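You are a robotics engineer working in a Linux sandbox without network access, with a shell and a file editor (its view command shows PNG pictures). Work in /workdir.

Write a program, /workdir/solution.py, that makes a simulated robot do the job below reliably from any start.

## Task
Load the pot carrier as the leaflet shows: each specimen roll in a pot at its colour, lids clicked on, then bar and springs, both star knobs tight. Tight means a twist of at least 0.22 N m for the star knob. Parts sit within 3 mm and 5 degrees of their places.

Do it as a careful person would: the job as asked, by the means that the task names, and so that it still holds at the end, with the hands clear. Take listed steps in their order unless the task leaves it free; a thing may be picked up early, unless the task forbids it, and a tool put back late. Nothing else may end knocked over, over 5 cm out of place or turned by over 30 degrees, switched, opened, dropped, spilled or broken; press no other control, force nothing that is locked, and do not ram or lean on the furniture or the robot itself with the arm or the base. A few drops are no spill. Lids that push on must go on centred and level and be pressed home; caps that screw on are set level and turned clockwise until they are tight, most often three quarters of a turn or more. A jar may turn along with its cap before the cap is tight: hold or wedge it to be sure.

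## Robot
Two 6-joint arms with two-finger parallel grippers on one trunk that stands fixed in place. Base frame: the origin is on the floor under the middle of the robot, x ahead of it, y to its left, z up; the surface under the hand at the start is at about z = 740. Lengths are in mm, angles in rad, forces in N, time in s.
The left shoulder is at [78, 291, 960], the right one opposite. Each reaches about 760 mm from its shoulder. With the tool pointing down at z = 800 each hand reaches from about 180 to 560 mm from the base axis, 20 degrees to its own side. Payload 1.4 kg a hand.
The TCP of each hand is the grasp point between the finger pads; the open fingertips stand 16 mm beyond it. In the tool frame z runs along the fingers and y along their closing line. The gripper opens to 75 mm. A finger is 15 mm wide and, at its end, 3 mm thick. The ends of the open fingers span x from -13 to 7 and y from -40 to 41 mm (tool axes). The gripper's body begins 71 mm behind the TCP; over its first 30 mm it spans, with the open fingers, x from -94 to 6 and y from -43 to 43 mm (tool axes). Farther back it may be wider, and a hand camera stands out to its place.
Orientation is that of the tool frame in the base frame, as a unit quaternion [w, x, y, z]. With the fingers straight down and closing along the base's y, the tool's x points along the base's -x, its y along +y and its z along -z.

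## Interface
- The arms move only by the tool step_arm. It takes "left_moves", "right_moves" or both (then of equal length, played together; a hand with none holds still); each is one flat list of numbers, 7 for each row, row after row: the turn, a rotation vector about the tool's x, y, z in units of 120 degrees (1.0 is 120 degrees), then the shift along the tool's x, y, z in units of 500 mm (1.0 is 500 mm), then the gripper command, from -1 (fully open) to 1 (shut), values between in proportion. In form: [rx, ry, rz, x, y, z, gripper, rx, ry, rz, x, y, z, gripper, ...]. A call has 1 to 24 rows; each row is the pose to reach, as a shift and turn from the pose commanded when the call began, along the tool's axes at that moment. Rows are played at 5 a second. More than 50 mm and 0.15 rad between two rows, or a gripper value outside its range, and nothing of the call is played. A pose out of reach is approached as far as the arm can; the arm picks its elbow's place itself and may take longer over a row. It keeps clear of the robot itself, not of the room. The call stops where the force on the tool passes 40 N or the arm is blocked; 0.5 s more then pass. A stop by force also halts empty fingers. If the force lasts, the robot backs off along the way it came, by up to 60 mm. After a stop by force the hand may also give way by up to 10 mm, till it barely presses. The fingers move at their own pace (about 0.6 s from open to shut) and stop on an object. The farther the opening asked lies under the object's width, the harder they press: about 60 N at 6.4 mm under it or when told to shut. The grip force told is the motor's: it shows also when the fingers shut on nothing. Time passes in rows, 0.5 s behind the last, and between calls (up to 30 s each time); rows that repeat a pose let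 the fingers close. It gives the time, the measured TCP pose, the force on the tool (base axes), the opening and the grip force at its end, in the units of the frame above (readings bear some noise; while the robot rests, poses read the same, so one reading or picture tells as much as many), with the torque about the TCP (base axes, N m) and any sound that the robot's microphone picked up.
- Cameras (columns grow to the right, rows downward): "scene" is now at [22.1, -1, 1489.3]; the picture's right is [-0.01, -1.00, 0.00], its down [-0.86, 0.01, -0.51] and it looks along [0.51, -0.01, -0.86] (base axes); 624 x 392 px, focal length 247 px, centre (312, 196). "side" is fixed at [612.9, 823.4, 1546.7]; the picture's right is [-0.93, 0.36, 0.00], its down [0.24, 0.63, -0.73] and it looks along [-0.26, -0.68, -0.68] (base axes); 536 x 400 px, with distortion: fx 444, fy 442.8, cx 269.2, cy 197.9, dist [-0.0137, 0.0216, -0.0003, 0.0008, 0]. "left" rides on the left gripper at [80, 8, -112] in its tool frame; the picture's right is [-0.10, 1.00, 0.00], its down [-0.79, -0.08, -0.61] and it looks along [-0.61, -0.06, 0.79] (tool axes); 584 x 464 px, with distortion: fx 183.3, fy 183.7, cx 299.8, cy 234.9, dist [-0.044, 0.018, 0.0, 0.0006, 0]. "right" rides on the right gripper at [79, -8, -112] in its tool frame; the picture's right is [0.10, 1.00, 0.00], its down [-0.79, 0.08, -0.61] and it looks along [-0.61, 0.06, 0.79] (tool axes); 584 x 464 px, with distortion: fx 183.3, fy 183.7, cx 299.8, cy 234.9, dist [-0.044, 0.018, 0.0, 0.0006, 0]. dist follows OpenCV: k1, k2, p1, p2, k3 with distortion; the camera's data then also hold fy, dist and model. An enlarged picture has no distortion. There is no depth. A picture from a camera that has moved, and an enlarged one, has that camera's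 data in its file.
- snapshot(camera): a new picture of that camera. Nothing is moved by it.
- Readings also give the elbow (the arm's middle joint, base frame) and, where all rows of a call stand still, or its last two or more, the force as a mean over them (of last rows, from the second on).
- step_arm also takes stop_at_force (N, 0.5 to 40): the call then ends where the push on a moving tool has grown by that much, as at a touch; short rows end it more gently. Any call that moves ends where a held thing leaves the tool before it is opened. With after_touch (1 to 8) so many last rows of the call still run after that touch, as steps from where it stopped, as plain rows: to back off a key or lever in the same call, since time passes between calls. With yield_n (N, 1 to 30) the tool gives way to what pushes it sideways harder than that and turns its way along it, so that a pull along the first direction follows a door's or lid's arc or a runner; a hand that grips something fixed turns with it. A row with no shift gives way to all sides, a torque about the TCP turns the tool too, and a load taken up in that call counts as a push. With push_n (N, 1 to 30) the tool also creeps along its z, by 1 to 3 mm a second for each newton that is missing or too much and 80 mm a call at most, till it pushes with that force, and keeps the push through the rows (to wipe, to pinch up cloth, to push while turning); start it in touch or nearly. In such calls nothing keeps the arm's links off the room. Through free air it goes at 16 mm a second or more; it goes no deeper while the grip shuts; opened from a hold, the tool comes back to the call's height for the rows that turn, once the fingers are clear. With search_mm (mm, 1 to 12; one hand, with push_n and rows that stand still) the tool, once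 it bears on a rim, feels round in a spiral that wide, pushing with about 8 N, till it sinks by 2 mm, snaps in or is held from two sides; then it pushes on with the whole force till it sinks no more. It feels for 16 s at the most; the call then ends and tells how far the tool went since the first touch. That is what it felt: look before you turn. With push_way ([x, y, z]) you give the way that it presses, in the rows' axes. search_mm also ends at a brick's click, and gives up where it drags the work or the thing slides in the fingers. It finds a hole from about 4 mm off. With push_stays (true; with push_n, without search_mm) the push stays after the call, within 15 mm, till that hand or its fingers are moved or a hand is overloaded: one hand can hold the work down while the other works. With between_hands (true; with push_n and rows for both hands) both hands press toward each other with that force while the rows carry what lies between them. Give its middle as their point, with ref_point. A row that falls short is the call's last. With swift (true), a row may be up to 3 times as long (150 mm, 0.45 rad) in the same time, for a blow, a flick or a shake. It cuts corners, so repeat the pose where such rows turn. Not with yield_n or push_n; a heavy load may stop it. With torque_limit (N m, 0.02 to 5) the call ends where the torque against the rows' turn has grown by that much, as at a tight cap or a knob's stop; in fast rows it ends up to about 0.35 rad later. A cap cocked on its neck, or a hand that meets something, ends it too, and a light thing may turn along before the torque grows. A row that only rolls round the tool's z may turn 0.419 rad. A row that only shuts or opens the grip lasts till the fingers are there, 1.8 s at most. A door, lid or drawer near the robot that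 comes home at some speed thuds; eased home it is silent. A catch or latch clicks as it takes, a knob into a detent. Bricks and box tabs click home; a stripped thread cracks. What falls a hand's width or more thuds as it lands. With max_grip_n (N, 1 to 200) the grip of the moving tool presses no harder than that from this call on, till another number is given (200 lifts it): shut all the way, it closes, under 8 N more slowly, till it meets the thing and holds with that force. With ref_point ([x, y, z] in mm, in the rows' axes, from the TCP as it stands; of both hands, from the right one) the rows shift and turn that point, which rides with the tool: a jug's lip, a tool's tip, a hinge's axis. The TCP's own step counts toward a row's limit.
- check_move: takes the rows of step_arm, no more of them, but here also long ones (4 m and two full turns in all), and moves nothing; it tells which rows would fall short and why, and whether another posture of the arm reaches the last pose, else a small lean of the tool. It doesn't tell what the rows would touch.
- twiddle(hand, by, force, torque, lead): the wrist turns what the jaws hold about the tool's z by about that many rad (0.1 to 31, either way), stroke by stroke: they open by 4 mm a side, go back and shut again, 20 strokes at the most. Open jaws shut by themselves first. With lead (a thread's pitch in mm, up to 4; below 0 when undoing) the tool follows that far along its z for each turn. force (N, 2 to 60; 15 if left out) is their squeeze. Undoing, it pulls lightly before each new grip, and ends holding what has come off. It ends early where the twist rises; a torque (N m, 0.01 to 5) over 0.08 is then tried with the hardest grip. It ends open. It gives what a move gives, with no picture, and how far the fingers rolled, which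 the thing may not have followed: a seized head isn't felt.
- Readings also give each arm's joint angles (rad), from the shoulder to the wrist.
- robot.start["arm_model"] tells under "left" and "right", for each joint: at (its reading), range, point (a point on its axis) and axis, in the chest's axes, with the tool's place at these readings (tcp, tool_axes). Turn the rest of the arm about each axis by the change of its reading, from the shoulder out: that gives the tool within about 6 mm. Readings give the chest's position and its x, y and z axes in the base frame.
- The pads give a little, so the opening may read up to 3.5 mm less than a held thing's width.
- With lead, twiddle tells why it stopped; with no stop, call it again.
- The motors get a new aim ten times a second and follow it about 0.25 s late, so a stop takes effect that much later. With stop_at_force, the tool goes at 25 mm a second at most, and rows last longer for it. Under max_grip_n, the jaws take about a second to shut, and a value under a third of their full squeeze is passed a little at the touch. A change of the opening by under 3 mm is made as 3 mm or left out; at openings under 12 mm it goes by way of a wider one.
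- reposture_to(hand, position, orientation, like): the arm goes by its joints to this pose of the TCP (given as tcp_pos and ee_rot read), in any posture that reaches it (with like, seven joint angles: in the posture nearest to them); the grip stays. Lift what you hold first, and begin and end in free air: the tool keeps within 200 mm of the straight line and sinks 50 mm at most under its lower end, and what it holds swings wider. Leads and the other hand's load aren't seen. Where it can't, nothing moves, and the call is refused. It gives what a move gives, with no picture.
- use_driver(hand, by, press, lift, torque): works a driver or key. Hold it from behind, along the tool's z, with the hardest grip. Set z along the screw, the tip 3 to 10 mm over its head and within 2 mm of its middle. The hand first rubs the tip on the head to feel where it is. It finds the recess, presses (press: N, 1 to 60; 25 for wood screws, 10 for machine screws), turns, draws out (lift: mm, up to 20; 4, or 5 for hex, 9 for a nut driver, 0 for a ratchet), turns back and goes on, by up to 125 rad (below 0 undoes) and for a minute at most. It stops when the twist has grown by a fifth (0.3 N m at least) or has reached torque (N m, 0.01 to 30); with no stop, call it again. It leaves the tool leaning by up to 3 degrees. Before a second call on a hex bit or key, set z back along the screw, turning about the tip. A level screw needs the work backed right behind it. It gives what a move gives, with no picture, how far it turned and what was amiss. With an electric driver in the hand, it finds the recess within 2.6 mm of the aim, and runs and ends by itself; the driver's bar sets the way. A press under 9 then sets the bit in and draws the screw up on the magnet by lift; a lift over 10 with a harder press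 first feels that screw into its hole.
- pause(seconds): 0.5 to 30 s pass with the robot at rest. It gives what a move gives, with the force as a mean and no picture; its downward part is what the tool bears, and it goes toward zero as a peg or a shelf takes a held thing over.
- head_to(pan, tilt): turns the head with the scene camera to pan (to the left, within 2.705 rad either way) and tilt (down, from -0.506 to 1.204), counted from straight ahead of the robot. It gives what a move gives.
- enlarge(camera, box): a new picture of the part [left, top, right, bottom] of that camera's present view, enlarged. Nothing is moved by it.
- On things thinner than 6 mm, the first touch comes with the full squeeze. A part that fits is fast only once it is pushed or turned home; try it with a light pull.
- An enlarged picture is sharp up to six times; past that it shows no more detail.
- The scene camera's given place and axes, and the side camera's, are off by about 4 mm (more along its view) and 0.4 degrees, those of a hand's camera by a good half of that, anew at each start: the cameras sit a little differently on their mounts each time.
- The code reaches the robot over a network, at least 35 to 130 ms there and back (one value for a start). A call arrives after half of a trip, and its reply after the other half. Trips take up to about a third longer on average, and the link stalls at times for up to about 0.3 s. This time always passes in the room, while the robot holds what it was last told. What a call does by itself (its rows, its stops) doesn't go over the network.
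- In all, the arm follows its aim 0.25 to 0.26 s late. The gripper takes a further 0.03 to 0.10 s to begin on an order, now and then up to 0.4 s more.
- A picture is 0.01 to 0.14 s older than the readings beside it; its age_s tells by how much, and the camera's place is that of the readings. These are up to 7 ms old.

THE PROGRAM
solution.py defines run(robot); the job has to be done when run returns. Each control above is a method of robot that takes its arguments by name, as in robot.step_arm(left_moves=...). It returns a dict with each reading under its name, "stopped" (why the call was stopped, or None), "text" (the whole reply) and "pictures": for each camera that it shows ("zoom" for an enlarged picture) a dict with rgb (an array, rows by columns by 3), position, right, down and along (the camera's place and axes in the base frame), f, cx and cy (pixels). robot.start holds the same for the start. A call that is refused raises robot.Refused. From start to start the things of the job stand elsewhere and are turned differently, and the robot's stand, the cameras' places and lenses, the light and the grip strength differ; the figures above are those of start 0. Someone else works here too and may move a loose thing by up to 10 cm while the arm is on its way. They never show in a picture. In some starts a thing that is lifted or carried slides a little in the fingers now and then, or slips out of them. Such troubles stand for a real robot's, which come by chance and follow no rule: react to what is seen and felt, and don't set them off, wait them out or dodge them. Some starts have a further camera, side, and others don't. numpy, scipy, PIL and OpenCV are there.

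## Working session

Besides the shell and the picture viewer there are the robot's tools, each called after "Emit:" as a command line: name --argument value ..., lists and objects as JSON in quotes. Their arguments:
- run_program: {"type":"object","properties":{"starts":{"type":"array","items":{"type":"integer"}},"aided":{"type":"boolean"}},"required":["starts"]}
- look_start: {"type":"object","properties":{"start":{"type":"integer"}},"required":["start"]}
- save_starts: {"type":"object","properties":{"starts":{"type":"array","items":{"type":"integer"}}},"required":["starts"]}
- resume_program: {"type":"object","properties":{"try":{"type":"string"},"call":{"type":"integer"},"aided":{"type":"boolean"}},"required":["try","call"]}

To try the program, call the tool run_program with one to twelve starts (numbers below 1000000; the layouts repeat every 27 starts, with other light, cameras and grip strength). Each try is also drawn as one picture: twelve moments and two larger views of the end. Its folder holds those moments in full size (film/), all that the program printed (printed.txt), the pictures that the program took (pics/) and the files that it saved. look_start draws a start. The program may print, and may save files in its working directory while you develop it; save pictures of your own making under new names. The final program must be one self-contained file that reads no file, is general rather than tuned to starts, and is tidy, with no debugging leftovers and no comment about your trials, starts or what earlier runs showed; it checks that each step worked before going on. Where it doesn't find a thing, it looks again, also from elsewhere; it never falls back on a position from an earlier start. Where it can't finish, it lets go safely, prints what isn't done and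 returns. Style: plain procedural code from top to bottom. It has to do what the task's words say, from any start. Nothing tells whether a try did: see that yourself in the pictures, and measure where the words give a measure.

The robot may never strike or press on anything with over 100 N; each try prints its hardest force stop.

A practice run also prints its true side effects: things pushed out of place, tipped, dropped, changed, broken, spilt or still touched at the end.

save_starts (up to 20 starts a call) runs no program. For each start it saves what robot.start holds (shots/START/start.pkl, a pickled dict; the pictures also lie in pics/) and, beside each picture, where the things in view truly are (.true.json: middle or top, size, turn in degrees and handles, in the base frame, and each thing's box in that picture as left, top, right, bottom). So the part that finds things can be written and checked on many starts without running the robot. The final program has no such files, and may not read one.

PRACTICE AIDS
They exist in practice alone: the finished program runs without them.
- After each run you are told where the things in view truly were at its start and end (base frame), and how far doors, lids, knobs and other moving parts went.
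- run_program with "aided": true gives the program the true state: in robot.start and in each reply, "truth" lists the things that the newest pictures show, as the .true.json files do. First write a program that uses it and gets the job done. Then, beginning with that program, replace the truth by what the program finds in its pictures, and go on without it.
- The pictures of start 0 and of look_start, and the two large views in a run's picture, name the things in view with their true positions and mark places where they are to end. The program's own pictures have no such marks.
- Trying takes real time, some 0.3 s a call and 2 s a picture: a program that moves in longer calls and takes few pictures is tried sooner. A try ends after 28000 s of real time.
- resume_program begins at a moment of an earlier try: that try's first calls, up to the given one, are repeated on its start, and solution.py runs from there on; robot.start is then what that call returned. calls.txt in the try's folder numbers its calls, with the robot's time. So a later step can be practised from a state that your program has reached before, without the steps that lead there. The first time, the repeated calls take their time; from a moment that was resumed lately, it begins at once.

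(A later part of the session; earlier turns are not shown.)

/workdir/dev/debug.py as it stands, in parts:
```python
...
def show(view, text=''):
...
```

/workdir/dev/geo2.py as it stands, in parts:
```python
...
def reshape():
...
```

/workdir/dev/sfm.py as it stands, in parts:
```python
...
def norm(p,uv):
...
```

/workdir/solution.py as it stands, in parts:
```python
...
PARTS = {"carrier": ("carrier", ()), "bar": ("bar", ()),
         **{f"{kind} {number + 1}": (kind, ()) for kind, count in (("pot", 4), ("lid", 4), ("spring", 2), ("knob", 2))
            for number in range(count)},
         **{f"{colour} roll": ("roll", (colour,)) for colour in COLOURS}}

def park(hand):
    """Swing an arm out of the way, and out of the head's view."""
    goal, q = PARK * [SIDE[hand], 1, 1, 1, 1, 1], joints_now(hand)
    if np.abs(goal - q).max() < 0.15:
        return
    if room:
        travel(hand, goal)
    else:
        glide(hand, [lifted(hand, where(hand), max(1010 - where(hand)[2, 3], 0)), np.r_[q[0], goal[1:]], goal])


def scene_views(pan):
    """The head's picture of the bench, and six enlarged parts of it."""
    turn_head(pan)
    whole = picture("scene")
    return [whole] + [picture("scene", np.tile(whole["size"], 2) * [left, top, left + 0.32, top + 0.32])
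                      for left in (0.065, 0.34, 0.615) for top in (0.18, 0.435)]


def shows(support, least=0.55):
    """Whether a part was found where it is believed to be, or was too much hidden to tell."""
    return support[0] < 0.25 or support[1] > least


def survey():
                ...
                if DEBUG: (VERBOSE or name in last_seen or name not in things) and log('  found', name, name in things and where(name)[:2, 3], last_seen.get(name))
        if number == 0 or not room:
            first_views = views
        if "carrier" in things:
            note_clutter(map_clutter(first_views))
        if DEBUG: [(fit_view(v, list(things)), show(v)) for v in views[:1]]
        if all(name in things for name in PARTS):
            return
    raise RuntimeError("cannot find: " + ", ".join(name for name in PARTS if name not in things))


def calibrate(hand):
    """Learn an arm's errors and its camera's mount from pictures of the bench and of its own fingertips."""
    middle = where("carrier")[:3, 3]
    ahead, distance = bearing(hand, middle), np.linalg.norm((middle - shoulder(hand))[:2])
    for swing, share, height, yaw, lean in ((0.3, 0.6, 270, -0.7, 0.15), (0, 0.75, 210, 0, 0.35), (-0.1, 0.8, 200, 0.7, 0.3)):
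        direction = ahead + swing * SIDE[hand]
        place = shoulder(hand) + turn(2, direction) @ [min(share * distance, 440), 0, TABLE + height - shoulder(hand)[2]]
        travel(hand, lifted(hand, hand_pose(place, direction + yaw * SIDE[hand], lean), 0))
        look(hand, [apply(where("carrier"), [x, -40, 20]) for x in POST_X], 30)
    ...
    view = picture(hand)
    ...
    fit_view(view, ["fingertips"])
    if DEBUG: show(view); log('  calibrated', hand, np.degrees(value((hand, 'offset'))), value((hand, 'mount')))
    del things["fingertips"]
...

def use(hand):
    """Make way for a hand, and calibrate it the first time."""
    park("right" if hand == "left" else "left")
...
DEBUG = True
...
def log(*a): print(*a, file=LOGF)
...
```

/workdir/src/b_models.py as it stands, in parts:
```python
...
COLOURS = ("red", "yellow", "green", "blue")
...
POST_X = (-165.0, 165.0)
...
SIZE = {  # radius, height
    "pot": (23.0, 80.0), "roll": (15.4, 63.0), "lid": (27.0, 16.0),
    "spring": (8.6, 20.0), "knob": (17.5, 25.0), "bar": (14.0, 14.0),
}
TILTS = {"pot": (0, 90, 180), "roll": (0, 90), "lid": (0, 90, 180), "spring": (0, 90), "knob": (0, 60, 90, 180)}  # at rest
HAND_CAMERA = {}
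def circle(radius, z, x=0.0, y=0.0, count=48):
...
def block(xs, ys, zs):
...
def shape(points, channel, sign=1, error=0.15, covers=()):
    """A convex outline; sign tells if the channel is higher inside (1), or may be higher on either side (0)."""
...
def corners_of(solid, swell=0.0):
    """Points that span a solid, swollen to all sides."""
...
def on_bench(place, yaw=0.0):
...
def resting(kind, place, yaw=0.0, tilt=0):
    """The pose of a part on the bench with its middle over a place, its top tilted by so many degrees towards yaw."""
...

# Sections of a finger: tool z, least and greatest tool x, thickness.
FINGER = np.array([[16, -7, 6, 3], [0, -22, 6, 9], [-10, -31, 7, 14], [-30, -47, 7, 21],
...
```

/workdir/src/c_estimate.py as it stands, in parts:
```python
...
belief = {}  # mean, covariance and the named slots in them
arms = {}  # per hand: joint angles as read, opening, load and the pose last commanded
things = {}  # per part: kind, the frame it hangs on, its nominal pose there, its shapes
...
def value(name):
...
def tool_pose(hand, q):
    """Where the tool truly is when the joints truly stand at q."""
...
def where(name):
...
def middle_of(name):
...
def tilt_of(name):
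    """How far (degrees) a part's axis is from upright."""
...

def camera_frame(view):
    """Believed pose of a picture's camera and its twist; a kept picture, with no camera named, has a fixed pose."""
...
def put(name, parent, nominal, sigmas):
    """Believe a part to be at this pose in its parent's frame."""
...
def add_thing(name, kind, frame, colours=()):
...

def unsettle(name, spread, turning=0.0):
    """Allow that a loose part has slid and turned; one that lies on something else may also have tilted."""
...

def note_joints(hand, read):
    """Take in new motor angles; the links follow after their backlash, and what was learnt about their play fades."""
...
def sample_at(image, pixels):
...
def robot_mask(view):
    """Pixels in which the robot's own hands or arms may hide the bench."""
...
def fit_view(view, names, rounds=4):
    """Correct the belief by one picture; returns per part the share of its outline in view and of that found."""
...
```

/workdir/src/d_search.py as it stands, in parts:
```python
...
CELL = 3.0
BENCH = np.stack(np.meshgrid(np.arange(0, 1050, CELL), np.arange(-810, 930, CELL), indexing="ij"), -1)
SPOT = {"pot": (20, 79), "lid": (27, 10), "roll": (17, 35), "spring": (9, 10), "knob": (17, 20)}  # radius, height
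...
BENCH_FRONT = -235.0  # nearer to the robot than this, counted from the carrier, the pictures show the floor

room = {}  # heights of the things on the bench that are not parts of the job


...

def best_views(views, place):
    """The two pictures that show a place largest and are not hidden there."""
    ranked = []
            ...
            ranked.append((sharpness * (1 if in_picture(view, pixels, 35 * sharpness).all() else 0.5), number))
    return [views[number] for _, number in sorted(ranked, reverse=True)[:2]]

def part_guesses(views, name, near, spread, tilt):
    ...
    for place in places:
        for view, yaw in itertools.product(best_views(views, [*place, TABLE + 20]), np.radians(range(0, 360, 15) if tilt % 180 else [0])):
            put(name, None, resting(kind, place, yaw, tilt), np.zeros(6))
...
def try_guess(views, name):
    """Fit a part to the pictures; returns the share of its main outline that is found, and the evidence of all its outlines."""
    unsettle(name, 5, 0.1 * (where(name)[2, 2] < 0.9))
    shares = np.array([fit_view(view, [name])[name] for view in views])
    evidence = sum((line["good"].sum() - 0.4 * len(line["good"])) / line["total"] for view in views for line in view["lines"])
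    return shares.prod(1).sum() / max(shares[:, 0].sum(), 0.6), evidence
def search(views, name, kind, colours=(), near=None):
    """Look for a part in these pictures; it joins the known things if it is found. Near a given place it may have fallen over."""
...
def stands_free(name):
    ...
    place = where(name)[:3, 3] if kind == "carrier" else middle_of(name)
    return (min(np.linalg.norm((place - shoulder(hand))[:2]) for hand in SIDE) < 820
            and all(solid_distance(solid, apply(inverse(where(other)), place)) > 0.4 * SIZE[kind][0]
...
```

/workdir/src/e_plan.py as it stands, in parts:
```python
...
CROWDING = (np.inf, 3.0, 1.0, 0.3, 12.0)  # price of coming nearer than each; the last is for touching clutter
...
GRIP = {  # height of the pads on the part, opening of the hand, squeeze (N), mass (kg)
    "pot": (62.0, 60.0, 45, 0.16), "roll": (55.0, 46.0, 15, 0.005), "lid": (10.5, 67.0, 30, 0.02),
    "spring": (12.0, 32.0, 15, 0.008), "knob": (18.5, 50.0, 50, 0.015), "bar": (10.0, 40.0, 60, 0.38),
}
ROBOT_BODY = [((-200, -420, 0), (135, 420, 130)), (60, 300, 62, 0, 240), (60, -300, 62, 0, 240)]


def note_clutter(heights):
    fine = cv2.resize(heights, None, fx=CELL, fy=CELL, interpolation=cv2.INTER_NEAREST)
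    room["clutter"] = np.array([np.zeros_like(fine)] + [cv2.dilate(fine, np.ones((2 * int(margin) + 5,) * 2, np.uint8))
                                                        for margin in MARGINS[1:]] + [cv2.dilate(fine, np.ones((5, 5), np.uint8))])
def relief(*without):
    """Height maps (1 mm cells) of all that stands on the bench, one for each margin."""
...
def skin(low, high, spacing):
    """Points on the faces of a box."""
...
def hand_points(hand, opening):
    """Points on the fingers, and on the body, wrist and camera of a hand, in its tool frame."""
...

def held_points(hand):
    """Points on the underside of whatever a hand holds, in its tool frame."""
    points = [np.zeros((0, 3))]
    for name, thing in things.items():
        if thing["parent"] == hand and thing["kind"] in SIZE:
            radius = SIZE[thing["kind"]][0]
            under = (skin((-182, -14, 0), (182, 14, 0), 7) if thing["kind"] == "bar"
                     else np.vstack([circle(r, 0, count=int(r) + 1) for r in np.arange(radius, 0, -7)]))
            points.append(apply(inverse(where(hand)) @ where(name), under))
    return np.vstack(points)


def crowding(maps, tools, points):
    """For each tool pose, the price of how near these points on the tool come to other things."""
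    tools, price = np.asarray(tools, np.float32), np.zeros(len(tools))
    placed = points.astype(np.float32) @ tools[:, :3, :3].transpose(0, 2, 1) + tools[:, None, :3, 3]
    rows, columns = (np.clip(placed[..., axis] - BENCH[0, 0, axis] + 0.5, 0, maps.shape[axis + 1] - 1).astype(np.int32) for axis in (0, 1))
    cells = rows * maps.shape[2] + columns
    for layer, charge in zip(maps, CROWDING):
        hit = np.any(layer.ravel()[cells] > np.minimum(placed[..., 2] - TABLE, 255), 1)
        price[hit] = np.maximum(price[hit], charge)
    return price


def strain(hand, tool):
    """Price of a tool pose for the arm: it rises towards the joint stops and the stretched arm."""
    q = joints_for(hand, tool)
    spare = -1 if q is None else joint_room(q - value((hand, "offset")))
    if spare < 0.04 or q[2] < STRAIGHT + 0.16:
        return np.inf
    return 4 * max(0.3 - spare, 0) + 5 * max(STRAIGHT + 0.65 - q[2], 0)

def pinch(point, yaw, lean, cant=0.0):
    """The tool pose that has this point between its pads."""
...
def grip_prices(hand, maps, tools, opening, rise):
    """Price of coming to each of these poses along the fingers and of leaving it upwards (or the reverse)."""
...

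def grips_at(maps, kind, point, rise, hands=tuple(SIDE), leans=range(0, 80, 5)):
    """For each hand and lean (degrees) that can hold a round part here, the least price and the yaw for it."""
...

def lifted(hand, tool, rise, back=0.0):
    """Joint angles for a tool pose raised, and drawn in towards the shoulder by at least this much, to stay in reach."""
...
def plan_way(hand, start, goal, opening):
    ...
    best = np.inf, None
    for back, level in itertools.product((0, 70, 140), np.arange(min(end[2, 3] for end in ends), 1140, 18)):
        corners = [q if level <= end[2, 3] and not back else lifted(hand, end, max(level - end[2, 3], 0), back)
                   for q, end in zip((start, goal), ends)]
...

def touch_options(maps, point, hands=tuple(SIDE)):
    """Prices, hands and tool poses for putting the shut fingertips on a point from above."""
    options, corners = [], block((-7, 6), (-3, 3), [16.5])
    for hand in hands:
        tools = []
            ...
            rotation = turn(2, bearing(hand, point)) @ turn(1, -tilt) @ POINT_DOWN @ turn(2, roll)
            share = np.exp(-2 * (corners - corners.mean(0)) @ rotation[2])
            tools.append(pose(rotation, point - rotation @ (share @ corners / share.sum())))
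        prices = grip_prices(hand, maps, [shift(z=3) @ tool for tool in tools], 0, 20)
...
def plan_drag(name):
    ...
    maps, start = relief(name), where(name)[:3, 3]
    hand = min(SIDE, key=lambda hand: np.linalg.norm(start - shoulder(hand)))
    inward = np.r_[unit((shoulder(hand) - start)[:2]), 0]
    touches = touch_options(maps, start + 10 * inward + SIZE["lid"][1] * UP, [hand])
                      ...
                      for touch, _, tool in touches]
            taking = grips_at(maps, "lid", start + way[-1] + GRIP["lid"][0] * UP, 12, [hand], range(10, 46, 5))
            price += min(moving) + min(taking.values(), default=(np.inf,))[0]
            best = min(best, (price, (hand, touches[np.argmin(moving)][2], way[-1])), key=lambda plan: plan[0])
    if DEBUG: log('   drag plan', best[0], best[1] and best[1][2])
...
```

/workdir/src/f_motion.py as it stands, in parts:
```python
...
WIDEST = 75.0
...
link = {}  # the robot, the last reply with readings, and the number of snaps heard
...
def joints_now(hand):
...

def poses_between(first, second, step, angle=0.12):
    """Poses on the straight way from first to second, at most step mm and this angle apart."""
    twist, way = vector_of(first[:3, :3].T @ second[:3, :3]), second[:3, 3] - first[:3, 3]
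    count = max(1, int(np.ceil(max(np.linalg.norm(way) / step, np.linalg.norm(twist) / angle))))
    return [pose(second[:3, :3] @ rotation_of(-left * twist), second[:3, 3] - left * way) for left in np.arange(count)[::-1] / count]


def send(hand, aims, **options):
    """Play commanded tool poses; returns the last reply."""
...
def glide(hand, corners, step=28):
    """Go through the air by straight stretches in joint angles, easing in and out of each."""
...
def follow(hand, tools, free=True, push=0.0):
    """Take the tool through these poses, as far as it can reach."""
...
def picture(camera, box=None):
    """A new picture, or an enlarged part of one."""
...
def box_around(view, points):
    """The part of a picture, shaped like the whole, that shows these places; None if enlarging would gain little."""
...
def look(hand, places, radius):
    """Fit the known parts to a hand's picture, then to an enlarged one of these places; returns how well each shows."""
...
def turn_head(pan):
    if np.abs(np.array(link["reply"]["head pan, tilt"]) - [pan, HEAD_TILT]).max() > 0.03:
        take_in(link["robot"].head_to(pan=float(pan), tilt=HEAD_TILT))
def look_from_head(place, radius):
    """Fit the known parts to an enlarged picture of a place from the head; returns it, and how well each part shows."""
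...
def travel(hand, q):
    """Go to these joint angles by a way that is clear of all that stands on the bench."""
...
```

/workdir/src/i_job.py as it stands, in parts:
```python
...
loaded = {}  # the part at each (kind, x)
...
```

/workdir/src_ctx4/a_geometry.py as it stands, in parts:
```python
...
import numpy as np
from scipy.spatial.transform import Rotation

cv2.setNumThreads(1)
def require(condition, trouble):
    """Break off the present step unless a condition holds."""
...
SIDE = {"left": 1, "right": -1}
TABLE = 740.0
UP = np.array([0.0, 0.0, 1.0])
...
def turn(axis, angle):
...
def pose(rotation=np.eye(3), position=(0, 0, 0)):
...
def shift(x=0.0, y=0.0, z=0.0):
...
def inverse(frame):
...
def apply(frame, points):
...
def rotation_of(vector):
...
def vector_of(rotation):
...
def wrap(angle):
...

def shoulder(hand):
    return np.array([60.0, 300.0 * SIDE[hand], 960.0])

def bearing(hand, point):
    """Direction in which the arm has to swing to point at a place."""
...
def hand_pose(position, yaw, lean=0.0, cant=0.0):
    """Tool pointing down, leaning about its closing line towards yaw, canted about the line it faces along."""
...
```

```bash
cd /workdir && grep -h "in pot" runs/016_start10[06789]/log.txt | tr '\n' ' ' | sed 's/ \+/ /g; s/in pot//g' | cut -c1-900; python3 - <<'E'
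p='src/d_search.py';s=open(p).read()
s=s.replace('''def best_views(views, place):
    """The two pictures that show a place largest and are not hidden there."""''','''def best_views(views, place, count):
    """The pictures that show a place largest and are not hidden there."""''')
s=s.replace("sorted(ranked, reverse=True)[:2]]","sorted(ranked, reverse=True)[:count]]").replace("best_views(views, [*place, TABLE + 20])","best_views(views, [*place, TABLE + 20], 2)")
s=s.replace('''    shares = np.array([fit_view(view, [name])[name] for view in views])
''','''    views = best_views(views, middle_of(name), 3) if things[name]["kind"] in SPOT else views
    shares = np.reshape([fit_view(view, [name])[name] for view in views], (-1, 2))
''')
s=s.replace('''room = {}  # heights of the things on the bench that are not parts of the job
''','''room = {}  # heights of the things on the bench that are not parts of the job
''')
open(p,'w').write(s)

p='src/b_models.py';s=open(p).read()
s=s.replace('''TILTS = {"pot": (0, 90, 180), "roll": (0, 90), "lid": (0, 90, 180), "spring": (0, 90), "knob": (0, 60, 90, 180)}  # at rest''',
'''TILTS = {  # degrees from upright at which a part can come to rest
    "pot": (0, 90, 180), "roll": (0, 90), "lid": (0, 90, 180), "spring": (0, 90), "knob": (0, 60, 90, 180), "bar": (0,),
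}''')
s=s.replace('''# Sections of a finger''','''def at_rest(kind, frame):
    """The pose on the bench that a part takes when it is let go in this one."""
    tilt = min(TILTS[kind], key=lambda tilt: abs(np.cos(np.radians(tilt)) - frame[2, 2]))
    heading = frame[:2, 2 if tilt % 180 else 0]
    return resting(kind, apply(frame, [0, 0, SIZE[kind][1] / 2]), np.arctan2(heading[1], heading[0]), tilt)


# Sections of a finger''')
open(p,'w').write(s)

p='src/c_estimate.py';s=open(p).read()
s=s.replace('''def camera_frame(view):''','''def is_raised(name):
    """Whether a part is off the bench's top."""
    return min(apply(where(name), corners_of(solid))[:, 2].min() for solid in things[name]["solids"]) > TABLE + 2


def loose(kind=None):
    """The parts, of one kind or of any, that are neither held nor loaded."""
    return [name for name, thing in things.items() if thing["parent"] is None and thing["kind"] in ([kind] if kind else SIZE)]


def camera_frame(view):''')
a=s.index('def unsettle');b=s.index('def note_joints')
s=s[:a]+'''def unsettle(name, spread):
    """Allow that a loose part has slid and turned; one that lies on something else may also have tilted."""
    frame, slot, raised = where(name), belief["slots"][name], is_raised(name)
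    sigmas = spread * np.array([1, 1, raised, raised / 30, raised / 30, 1 / 150 if frame[2, 2] > 0.9 else 1 / 35])
    root = np.kron(np.eye(2), frame[:3, :3].T) * sigmas
    belief["cov"][slot, slot] += root @ root.T


'''+s[b:]
open(p,'w').write(s)
p='src/d_search.py';s=open(p).read()
s=s.replace("unsettle(name, 5, 0.1 * (where(name)[2, 2] < 0.9))","unsettle(name, 5)")
open(p,'w').write(s)

p='src/a_geometry.py';s=open(p).read()
s=s.replace('''from scipy.spatial.transform import Rotation
''','''from scipy.sparse import csr_matrix
from scipy.sparse.csgraph import dijkstra
from scipy.spatial import KDTree
from scipy.spatial.transform import Rotation
''')
s=s.replace('''def shoulder(hand):''','''def poses_between(first, second, step, angle=0.12):
    """Poses on the straight way from first to second, at most step mm and this angle apart."""
    twist, way = vector_of(first[:3, :3].T @ second[:3, :3]), second[:3, 3] - first[:3, 3]
    count = max(1, int(np.ceil(max(np.linalg.norm(way) / step, np.linalg.norm(twist) / angle))))
    return [pose(second[:3, :3] @ rotation_of(-left * twist), second[:3, 3] - left * way) for left in np.arange(count)[::-1] / count]


def shoulder(hand):''')
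s=s.replace('''def bearing(hand, point):''','''def distance_from(hand, point):
    """How far a place is from the upright axis of an arm."""
    return np.linalg.norm(point[:2] - shoulder(hand)[:2])


def nearer_hand(point):
    return min(SIDE, key=lambda hand: distance_from(hand, point))


def bearing(hand, point):''')
open(p,'w').write(s)
p='src/d_search.py';s=open(p).read()
s=s.replace("min(np.linalg.norm((place - shoulder(hand))[:2]) for hand in SIDE) < 820","distance_from(nearer_hand(place), place) < 820")
open(p,'w').write(s)
p='src/f_motion.py';s=open(p).read()
a=s.index('def poses_between');b=s.index('def send')
s=s[:a]+s[b:]
s+='''


def carry(hand, q):
    """Take a load to these joint angles, low over the bench if there is such a way."""
    way = None if q is None else plan_low_way(hand, tool_pose(hand, q))
    if DEBUG: log('   low way', way and [int(t[2, 3] - TABLE) for t in way[::3]])
    if way is None:
        travel(hand, q)
    else:
        require(not follow(hand, way)["stopped"], f"the {hand} arm was stopped on its way")
'''
open(p,'w').write(s.rstrip('\n').replace('\n\n\n\n','\n\n\n')+'\n')

p='src/e_plan.py';s=open(p).read()
s=s.replace('''def note_clutter(heights):
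    fine = cv2.resize(heights, None,''','''def note_clutter(heights):
    """Keep a map of foreign things for each margin; what has not been seen may hide something as high as a pot."""
    fine = cv2.resize(np.nan_to_num(heights, nan=SIZE["pot"][1]).astype(np.uint8), None,''')
a=s.index('def held_points');b=s.index('def strain')
s=s[:a]+'''def held_points(hand):
    """Points on whatever a hand holds, in its tool frame."""
    points = [np.zeros((0, 3))]
    for name, thing in things.items():
        if thing["parent"] == hand and thing["kind"] in SIZE:
            radius, height = SIZE[thing["kind"]]
            rings = [(r, z) for r in np.arange(radius, 0, -7) for z in (0, height)] + [(radius, z) for z in np.arange(10, height, 10)]
            surface = (skin(*thing["solids"][0], 7) if thing["kind"] == "bar"
                       else np.vstack([circle(r, z, count=int(r) + 1) for r, z in rings]))
            points.append(apply(inverse(where(hand)) @ where(name), surface))
    return np.vstack(points)


def cells_under(maps, points):
    """Where these points lie in a flattened height map."""
    rows, columns = (np.clip(points[..., axis] - BENCH[0, 0, axis] + 0.5, 0, maps.shape[axis + 1] - 1).astype(np.int32) for axis in (0, 1))
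    return rows * maps.shape[2] + columns


def crowding(maps, tools, points):
    """For each tool pose, the price of how near these points on the tool come to other things."""
    tools, price = np.asarray(tools, np.float32), np.zeros(len(tools))
    placed = points.astype(np.float32) @ tools[:, :3, :3].transpose(0, 2, 1) + tools[:, None, :3, 3]
    cells = cells_under(maps, placed)
    for layer, charge in zip(maps, CROWDING):
        hit = np.any(layer.ravel()[cells] > np.minimum(placed[..., 2] - TABLE, 255), 1)
        price[hit] = np.maximum(price[hit], charge)
    return price


'''+s[b:]
a=s.index('def grips_at');b=s.index('def lifted')
s=s[:a]+'''def grip_pose(kind, frame, yaw, lean):
    """The tool pose for holding a round part: the fingers close square to its axis, and their tips stay off the bench."""
    if abs(frame[2, 2]) < 0.95:
        yaw += wrap(2 * (np.arctan2(frame[1, 2], frame[0, 2]) - yaw)) / 2
    tool = pinch(apply(frame, [0, 0, GRIP[kind][0]]), yaw, lean)
    return shift(z=max(TABLE + 2.5 - apply(tool, FINGERTIP)[:, 2].min(), 0)) @ tool


def grips_at(maps, kind, frame, rise, hands=tuple(SIDE), leans=OUTWARD):
    """The ways to hold a round part in a pose: per hand and angle of the part in it, the least price, its yaw and its lean."""
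    options, axis = {}, frame[:3, 2]
    for hand in hands:
        ahead = bearing(hand, frame[:3, 3])
        yaws = ahead + np.radians(np.arange(-108, 109, 12)) if abs(axis[2]) > 0.95 else np.arctan2(axis[1], axis[0]) + np.array([0, np.pi])
        for lean in np.radians(leans):
            prices = grip_prices(hand, maps, [grip_pose(kind, frame, yaw, lean) for yaw in yaws], GRIP[kind][1], rise)
            for yaw, price in zip(yaws, prices + 0.25 * wrap(yaws - ahead) ** 2 + 0.8 * lean**2):
                tilt = np.arctan2(axis @ turn(2, yaw)[:, 0], axis[2]) if axis[2] < 0.95 else 0
                key = hand, 5 * round(np.degrees(wrap(lean + tilt)) / 5)
                if price < options.get(key, (np.inf,))[0]:
                    options[key] = price, yaw, lean
    return options


def cheapest(options):
    return min(options.values(), default=(np.inf,))[0]


def best_carry(taking, leaving):
    """The cheapest (price, hand, yaw and lean for taking, yaw and the part's tilt for leaving) that suits both ends."""
    both = [(price + leaving[hand, angle][0], hand, (yaw, lean), (leaving[hand, angle][1], angle - np.degrees(leaving[hand, angle][2])))
            for (hand, angle), (price, yaw, lean) in taking.items() if (hand, angle) in leaving]
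    return min(both, default=(np.inf, None, None, None))


def stopovers(maps, kind, hands):
    """A few places among the parts, handy for these hands, with room to set down one more."""
    space = 4 * cv2.distanceTransform((maps[1:].max(0)[::4, ::4] == 0).astype(np.uint8), cv2.DIST_L2, 5)
    places, chosen = apply(where("carrier"), block(range(-390, 391, 30), range(-180, 61, 30), [0])), []
    free = sample_at(space, (places[:, 1::-1] - BENCH[0, 0, ::-1]) / 4)
    awkward = [sum((distance_from(hand, place) - 400) ** 2 for hand in hands) ** 0.5 for place in places] - 3 * np.minimum(free, 70)
    for index in np.argsort(awkward):
        if free[index] > SIZE[kind][0] + 16 and all(np.linalg.norm(places[index] - other) > 55 for other in chosen):
            chosen.append(places[index])
    return chosen[:6]


def plan_carry(name, goal, rise):
    """How to take a round part towards its goal: price, hand, yaw and lean, and a pose to set it down in on the way (or None)."""
    kind, maps, fallen = things[name]["kind"], relief(name), tilt_of(name) > 18
    leans = ANY_LEAN if fallen else OUTWARD
    taking = {key: (price + 1.5 * sum(hand == key[0] and abs(lean - other) < 0.15 for hand, other in failed_grips.get(name, [])), yaw, lean)
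              for key, (price, yaw, lean) in grips_at(maps, kind, where(name), 12, leans=leans).items()}
    leaving = {key: (price + 12 * max(lean - 0.65, 0), yaw, lean)  # at a great lean the camera sees little of the goal
               for key, (price, yaw, lean) in grips_at(maps, kind, pose(position=goal), rise).items()}
    plans = [(*best_carry(taking, leaving)[:3], None)]
    if taking and leaving and plans[0][0] > cheapest(taking) + cheapest(leaving) + 3.5:
        hands = {min(taking, key=taking.get)[0], min(leaving, key=leaving.get)[0]}
        for place in stopovers(maps, kind, hands):
            standing = grips_at(maps, kind, resting(kind, place), 12, hands, leans)
            stops = [(standing, best_carry(standing, leaving)[0])]
            for yaw in bearing(min(hands), place) + np.radians(range(0, 360, 90) if fallen else []):
                lying = grips_at(maps, kind, resting(kind, place, yaw, 90), 12, hands, leans)
                stops.append((lying, min(best_carry(lying, leaving)[0], best_carry(lying, standing)[0] + stops[0][1] + 2) + 2))
            for options, onward in stops:
                price, hand, take, leave = best_carry(taking, options)
                plans.append((price + onward + 2, hand, take, leave and resting(kind, place, *leave)))
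    return min(plans, key=lambda plan: plan[0])


'''+s[b:]
s=s.replace('''    for back, level in itertools.product((0, 70, 140), np.arange(min(end[2, 3] for end in ends), 1140, 18)):
''','''    least = min(end[2, 3] for end in ends)
    if not arms[hand]["load"]:  # an empty hand passes over any part, wherever that may have got to
        least = max(least, TABLE + 95 - min((points @ end[2, :3]).min() for end in ends))
    for back, level in itertools.product((0, 70, 140), np.arange(least, max(least + 1, 1140), 18)):
''')
s=s.replace('''def touch_options(''','''def plan_low_way(hand, goal):
    """Tool poses that carry a load round other things rather than over them, so that it has not far to fall; or None."""
    start, maps = where(hand), relief()
    points, ends = np.vstack([hand_points(hand, arms[hand]["opening"]), held_points(hand)]), np.array([start[:2, 3], goal[:2, 3]])
    first, last = (turn(2, -bearing(hand, end[:3, 3])) @ end[:3, :3] for end in (start, goal))
    twist, tools = vector_of(first.T @ last), []
    places = np.vstack([ends, block(*[np.arange(low - 150, high + 150, 10) for low, high in np.sort(ends, 0).T])])
    for place in places:
        distances = np.linalg.norm(place - ends, axis=1) + 1e-6
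        tool = pose(turn(2, bearing(hand, place)) @ first @ rotation_of(twist * distances[0] / distances.sum()), [*place, 0])
        placed, layer = apply(tool, points), maps[np.searchsorted((10, 20, 35), distances.min())]
        tools.append(shift(z=TABLE + np.max(np.maximum(layer.ravel()[cells_under(maps, placed)], 14) - placed[:, 2])) @ tool)
    levels, depth = np.array(tools)[:, 2, 3], (places - where("carrier")[:2, 3]) @ where("carrier")[:2, 1]
    prices = 1 + (levels - levels.min()) / 10 + 8 * (depth < BENCH_FRONT + 15) + [strain(hand, tool) for tool in tools]
    pairs = KDTree(places).query_pairs(23, output_type="ndarray")
    costs = (np.linalg.norm(places[pairs[:, 0]] - places[pairs[:, 1]], axis=1) + 0.1) * prices[pairs].mean(1)
    totals, onward = dijkstra(csr_matrix((costs, pairs.T), shape=(len(places),) * 2), False, 1, True)
    if not np.isfinite(totals[0]):
        return None
    nodes = [0]
    while nodes[-1] != 1:
        nodes.append(onward[nodes[-1]])
    run = np.r_[0, np.cumsum(np.linalg.norm(np.diff(places[nodes], axis=0), axis=1))]
    needed = np.maximum(levels[nodes], np.r_[start[2, 3], np.zeros(len(nodes) - 2), goal[2, 3]])
    eased = np.max(needed - 1.5 * np.maximum(np.abs(run[:, None] - run) - 24, 0), 1)
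    corners = [start, *[shift(z=level - levels[node]) @ tools[node] for node, level in zip(nodes, eased)], goal]
    way = [tool for pair in zip(corners, corners[1:]) for tool in poses_between(*pair, 12, 0.08)]
    return [*way, goal] if all(np.isfinite(strain(hand, tool)) for tool in way[1:]) else None


def touch_options(''')
s=s.replace('''    options, corners = [], block((-7, 6), (-3, 3), [16.5])
''','''    options = []
''').replace('''(corners - corners.mean(0)) @ rotation[2])''','''(FINGERTIP - FINGERTIP.mean(0)) @ rotation[2])''').replace("(share @ corners / share.sum())","(share @ FINGERTIP / share.sum())")
s=s.replace('''    hand = min(SIDE, key=lambda hand: np.linalg.norm(start - shoulder(hand)))
''','''    hand = nearer_hand(start)
''')
s=s.replace('''            taking = grips_at(maps, "lid", start + way[-1] + GRIP["lid"][0] * UP, 12, [hand], range(10, 46, 5))
            price += min(moving) + min(taking.values(), default=(np.inf,))[0]
''','''            price += min(moving) + cheapest(grips_at(maps, "lid", on_bench(start + way[-1]), 12, [hand], range(10, 41, 5)))
''')
s=s.replace('''ROBOT_BODY =''','''OUTWARD, ANY_LEAN = range(0, 80, 5), range(-50, 80, 5)  # degrees by which the fingers may lean away from the robot
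FINGERTIP = block((-7, 6), (-3, 3), [16.5])
ROBOT_BODY =''')
s=s.replace('''(60, -300, 62, 0, 240)]
''','''(60, -300, 62, 0, 240)]

failed_grips = {}  # per part: the hands and leans with which taking it went wrong
''')
open(p,'w').write(s)
E
cat > src/g_survey.py <<'E'
# ----------------------------------------------------------------------------
# Getting to know the bench and the arms
# ----------------------------------------------------------------------------

PARK = np.array([2.1, 0.0, 0.1, -0.1, 0.0, 0.0])
PARTS = {"bar": ("bar", ()), **{f"{colour} roll": ("roll", (colour,)) for colour in COLOURS},
         **{f"{kind} {number + 1}": (kind, ()) for kind, count in (("lid", 4), ("pot", 4), ("spring", 2), ("knob", 2))
            for number in range(count)}}

last_seen = {}  # where the parts were that have got away


def park(hand):
    """Swing an arm out of the way, and out of the head's view."""
    goal, q = PARK * [SIDE[hand], 1, 1, 1, 1, 1], joints_now(hand)
    if np.abs(goal - q).max() < 0.15:
        return
    if room:
        travel(hand, goal)
    else:
        glide(hand, [lifted(hand, where(hand), max(1010 - where(hand)[2, 3], 0)), np.r_[q[0], goal[1:]], goal])


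def go_aloft(hand, place, height, yaw, lean):
    """Bring a hand over a place, or as near to it as it can be at ease."""
    maps, points = relief(), hand_points(hand, WIDEST)
    options = [lifted(hand, hand_pose([*place[:2], TABLE + height], yaw, lean), rise, back) for back in (0, 60, 120) for rise in (0, 50, 100)]
    options = [q for q in options if q is not None]
    arms[hand]["asked"] = WIDEST
    travel(hand, min(options, key=lambda q: crowding(maps, [tool_pose(hand, q)], points)[0], default=None))


def look_at_fingertips(hand):
    """Learn how a hand's camera sits from a picture of the open fingertips."""
    add_thing("fingertips", "fingertips", np.eye(4))
    put("fingertips", hand, np.eye(4), [0.1, 0.1, 0.1, 0, 0, 0])
    view = picture(hand, box_around(picture(hand), apply(where(hand), block((-25, 15), (-50, 50), (0, 20)))))
    view["mask"] = np.zeros(view["size"][::-1], np.uint8)
    fit_view(view, ["fingertips"])
    if DEBUG: show(view)
    del things["fingertips"]


def calibrate(hand):
    """Learn an arm's errors and its camera's mount from pictures of the bench and of its own fingertips."""
    middle = where("carrier")[:3, 3]
    for swing, share, height, yaw, lean in ((0.3, 0.6, 270, -0.7, 0.15), (0, 0.75, 210, 0, 0.35), (-0.1, 0.8, 200, 0.7, 0.3)):
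        direction = bearing(hand, middle) + swing * SIDE[hand]
        place = shoulder(hand) + turn(2, direction) @ [min(share * distance_from(hand, middle), 440), 0, 0]
        go_aloft(hand, place, height, direction + yaw * SIDE[hand], lean)
        look(hand, [apply(where("carrier"), [x, -40, 20]) for x in POST_X], 30)
        look_at_fingertips(hand)
    if DEBUG: log('  calibrated', hand, np.degrees(value((hand, 'offset'))), value((hand, 'mount')), value((hand, 'base'))[:3])
    arms[hand]["calibrated"] = True


def use(hand):
    """Make way for a hand, and calibrate it the first time."""
    park("right" if hand == "left" else "left")
    if "calibrated" not in arms[hand]:
        calibrate(hand)


def scene_views(pan):
    """The head's picture of the bench, and six enlarged parts of it."""
    turn_head(pan)
    whole = picture("scene")
    return [whole] + [picture("scene", np.tile(whole["size"], 2) * [left, top, left + 0.32, top + 0.32])
                      for left in (0.065, 0.34, 0.615) for top in (0.18, 0.435)]


def hand_views(place, swing):
    """A hand's picture of a place on the bench and an enlarged one, kept with the pose that its camera had."""
    hand = nearer_hand(place)
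    yaw = bearing(hand, place) + swing
    use(hand)
    go_aloft(hand, place - turn(2, yaw) @ [70, 0, 0], 180, yaw, 0.25)
    views = [picture(hand)]
    box = box_around(views[0], circle(130, TABLE + 30, *place[:2]))
    views += [] if box is None else [picture(hand, box)]
    for view in views:
        fit_view(view, list(things))
        if DEBUG: show(view)
    for view in views:
        view.update(mask=robot_mask(view), pose=camera_frame(view)[0], camera=None)
    return views


def shows(support):
    """Whether a part was found where it is believed to be, or was too much hidden to tell."""
    return support[0] < 0.25 or support[1] > 0.38


def lose(name):
    """Note that a part has got away."""
    last_seen[name] = middle_of(name)
    del things[name]


def lose_moved(views):
    """Fit the loose parts to new pictures, and lose those that are not where they were."""
    for name in loose():
        unsettle(name, 1.5)
    supports = [fit_view(view, list(things)) for view in views]
    for name in loose():
        shares = np.array([support[name] for support in supports])
        if shares[:, 0].max() > 0.5 and shares.prod(1).sum() < 0.5 * shares[:, 0].sum():
            lose(name)


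def watch_bench():
    """See from the head that no loose part has been moved; a part that merely shows badly is doubted only once."""
    view, support = look_from_head(np.array([middle_of(name) for name in loose()] or [where("carrier")[:3, 3]]), 60)
    moved = [name for name in loose() if support[name][0] > 0.6 and support[name][1] < 0.3 and "doubted" not in things[name]]
    for name in moved:
        things[name]["doubted"] = True
    require(not moved, "something seems to have moved: " + ", ".join(moved))


def missing():
    return [name for name in PARTS if name not in things]


def find_missing(looks, near=True):
    """Search all the pictures of these looks for the missing parts, then map what else stands on the bench."""
    views = [view for views in looks for view in views]
    for name in missing():
        search(views, name, *PARTS[name], last_seen.get(name) if near else None)
        if DEBUG: (name in last_seen or name not in things or len(looks) > 1) and log('  found', name, name in things and (middle_of(name), round(tilt_of(name))), last_seen.get(name))
    heights = np.full(BENCH.shape[:2], np.nan)
    for seen in [*map(map_clutter, looks), room.get("foreign", np.nan)]:
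        heights = np.where(np.isnan(heights), seen, heights)
    note_clutter(heights)
    if not missing():
        room["foreign"] = heights
    if DEBUG: show_clutter(heights)
    return heights


def hidden_first(heights):
    """Places spread over the bench round the carrier; first those round which least has been seen."""
    places = apply(where("carrier"), block((-390, -195, 0, 195, 390), (-130, 90), [0]))
    unseen = cv2.blur(np.isnan(heights).astype(np.float32), (65, 65))
    return places[np.argsort(-sample_at(unseen, (places[:, 1::-1] - BENCH[0, 0, ::-1]) / CELL), kind="stable")]


def find_carrier():
    for pan in link["reply"]["head pan, tilt"][0] + np.array([0, 0.6, -0.6, 1.2, -1.2]):
        if "carrier" not in things:
            search(scene_views(np.clip(pan, -2.7, 2.7)), "carrier", "carrier")
    require("carrier" in things, "the carrier is not to be seen")


def survey():
    """Find every part that is not yet known or has got away: from the head, then from the hands, then to the sides."""
    for hand in SIDE:
        park(hand)
    find_carrier()
    ahead = np.arctan2(*where("carrier")[1::-1, 3])
    looks = [scene_views(ahead)]
    lose_moved(looks[0])
    heights = find_missing(looks)
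    for hand in SIDE:
        if "calibrated" not in arms[hand] and distance_from(hand, where("carrier")[:3, 3]) < 800:
            use(hand)
    for name, place in list(last_seen.items()):
        if name in things and (tilt_of(name) > 18 or np.linalg.norm((middle_of(name) - place)[:2]) < 8):
            lose(name)  # the head alone cannot be sure of it
        if name not in things:
            looks += [hand_views(last_seen[name], swing) for swing in (0.8, -0.8)]
            heights = find_missing(looks)
    if missing() and last_seen:
        heights = find_missing(looks, near=False)
    for place in hidden_first(heights):
        if missing():
            looks.append(hand_views(place, 0))
            find_missing(looks)
    for pan in (ahead + 0.6, ahead - 0.6):
        if missing():
            for hand in SIDE:
                park(hand)
            looks.append(scene_views(pan))
            find_missing(looks)
    require(not missing(), "cannot find: " + ", ".join(missing()))
    last_seen.clear()
E
```

```text
  red [0.33, 0.01, 0.0, 0.0]  yellow [0.14, 0.35, 0.0, 0.0]  green [0.0, 0.0, 0.21, 0.0]  blue [0.0, 0.0, 0.0, 0.23]  red [0.32, 0.0, 0.0, 0.0]  yellow [0.11, 0.28, 0.0, 0.0]  green [0.0, 0.0, 0.2, 0.0]  blue [0.0, 0.0, 0.0, 0.32]  red [0.25, 0.0, 0.0, 0.0]  yellow [0.12, 0.3, 0.0, 0.0]  green [0.0, 0.0, 0.13, 0.0]  blue [0.0, 0.0, 0.0, 0.22]  red [0.31, 0.0, 0.0, 0.0]  yellow [0.11, 0.26, 0.0, 0.0]  green [0.0, 0.01, 0.14, 0.0]  blue [0.0, 0.0, 0.0, 0.2]  red [0.2, 0.01, 0.0, 0.0]  yellow [0.14, 0.34, 0.0, 0.0]  green [0.0, 0.02, 0.09, 0.0]  blue [0.0, 0.0, 0.0, 0.22]  red [0.21, 0.01, 0.0, 0.0]  yellow [0.15, 0.34, 0.0, 0.0]  green [0.0, 0.02, 0.09, 0.0]  blue [0.0, 0.0, 0.0, 0.23]  red [0.2, 0.01, 0.0, 0.0]  yellow [0.14, 0.32, 0.0, 0.0]  green [0.0,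 0.02, 0.09, 0.0]  blue [0.0, 0.0, 0.0, 0.24]  red [0.2, 0.01, 0.0, 0.0]  yellow [0.14, 0.33, 0.0, 0.0]  green [0.0, 0.02, 0.09, 0.0]  bl
```

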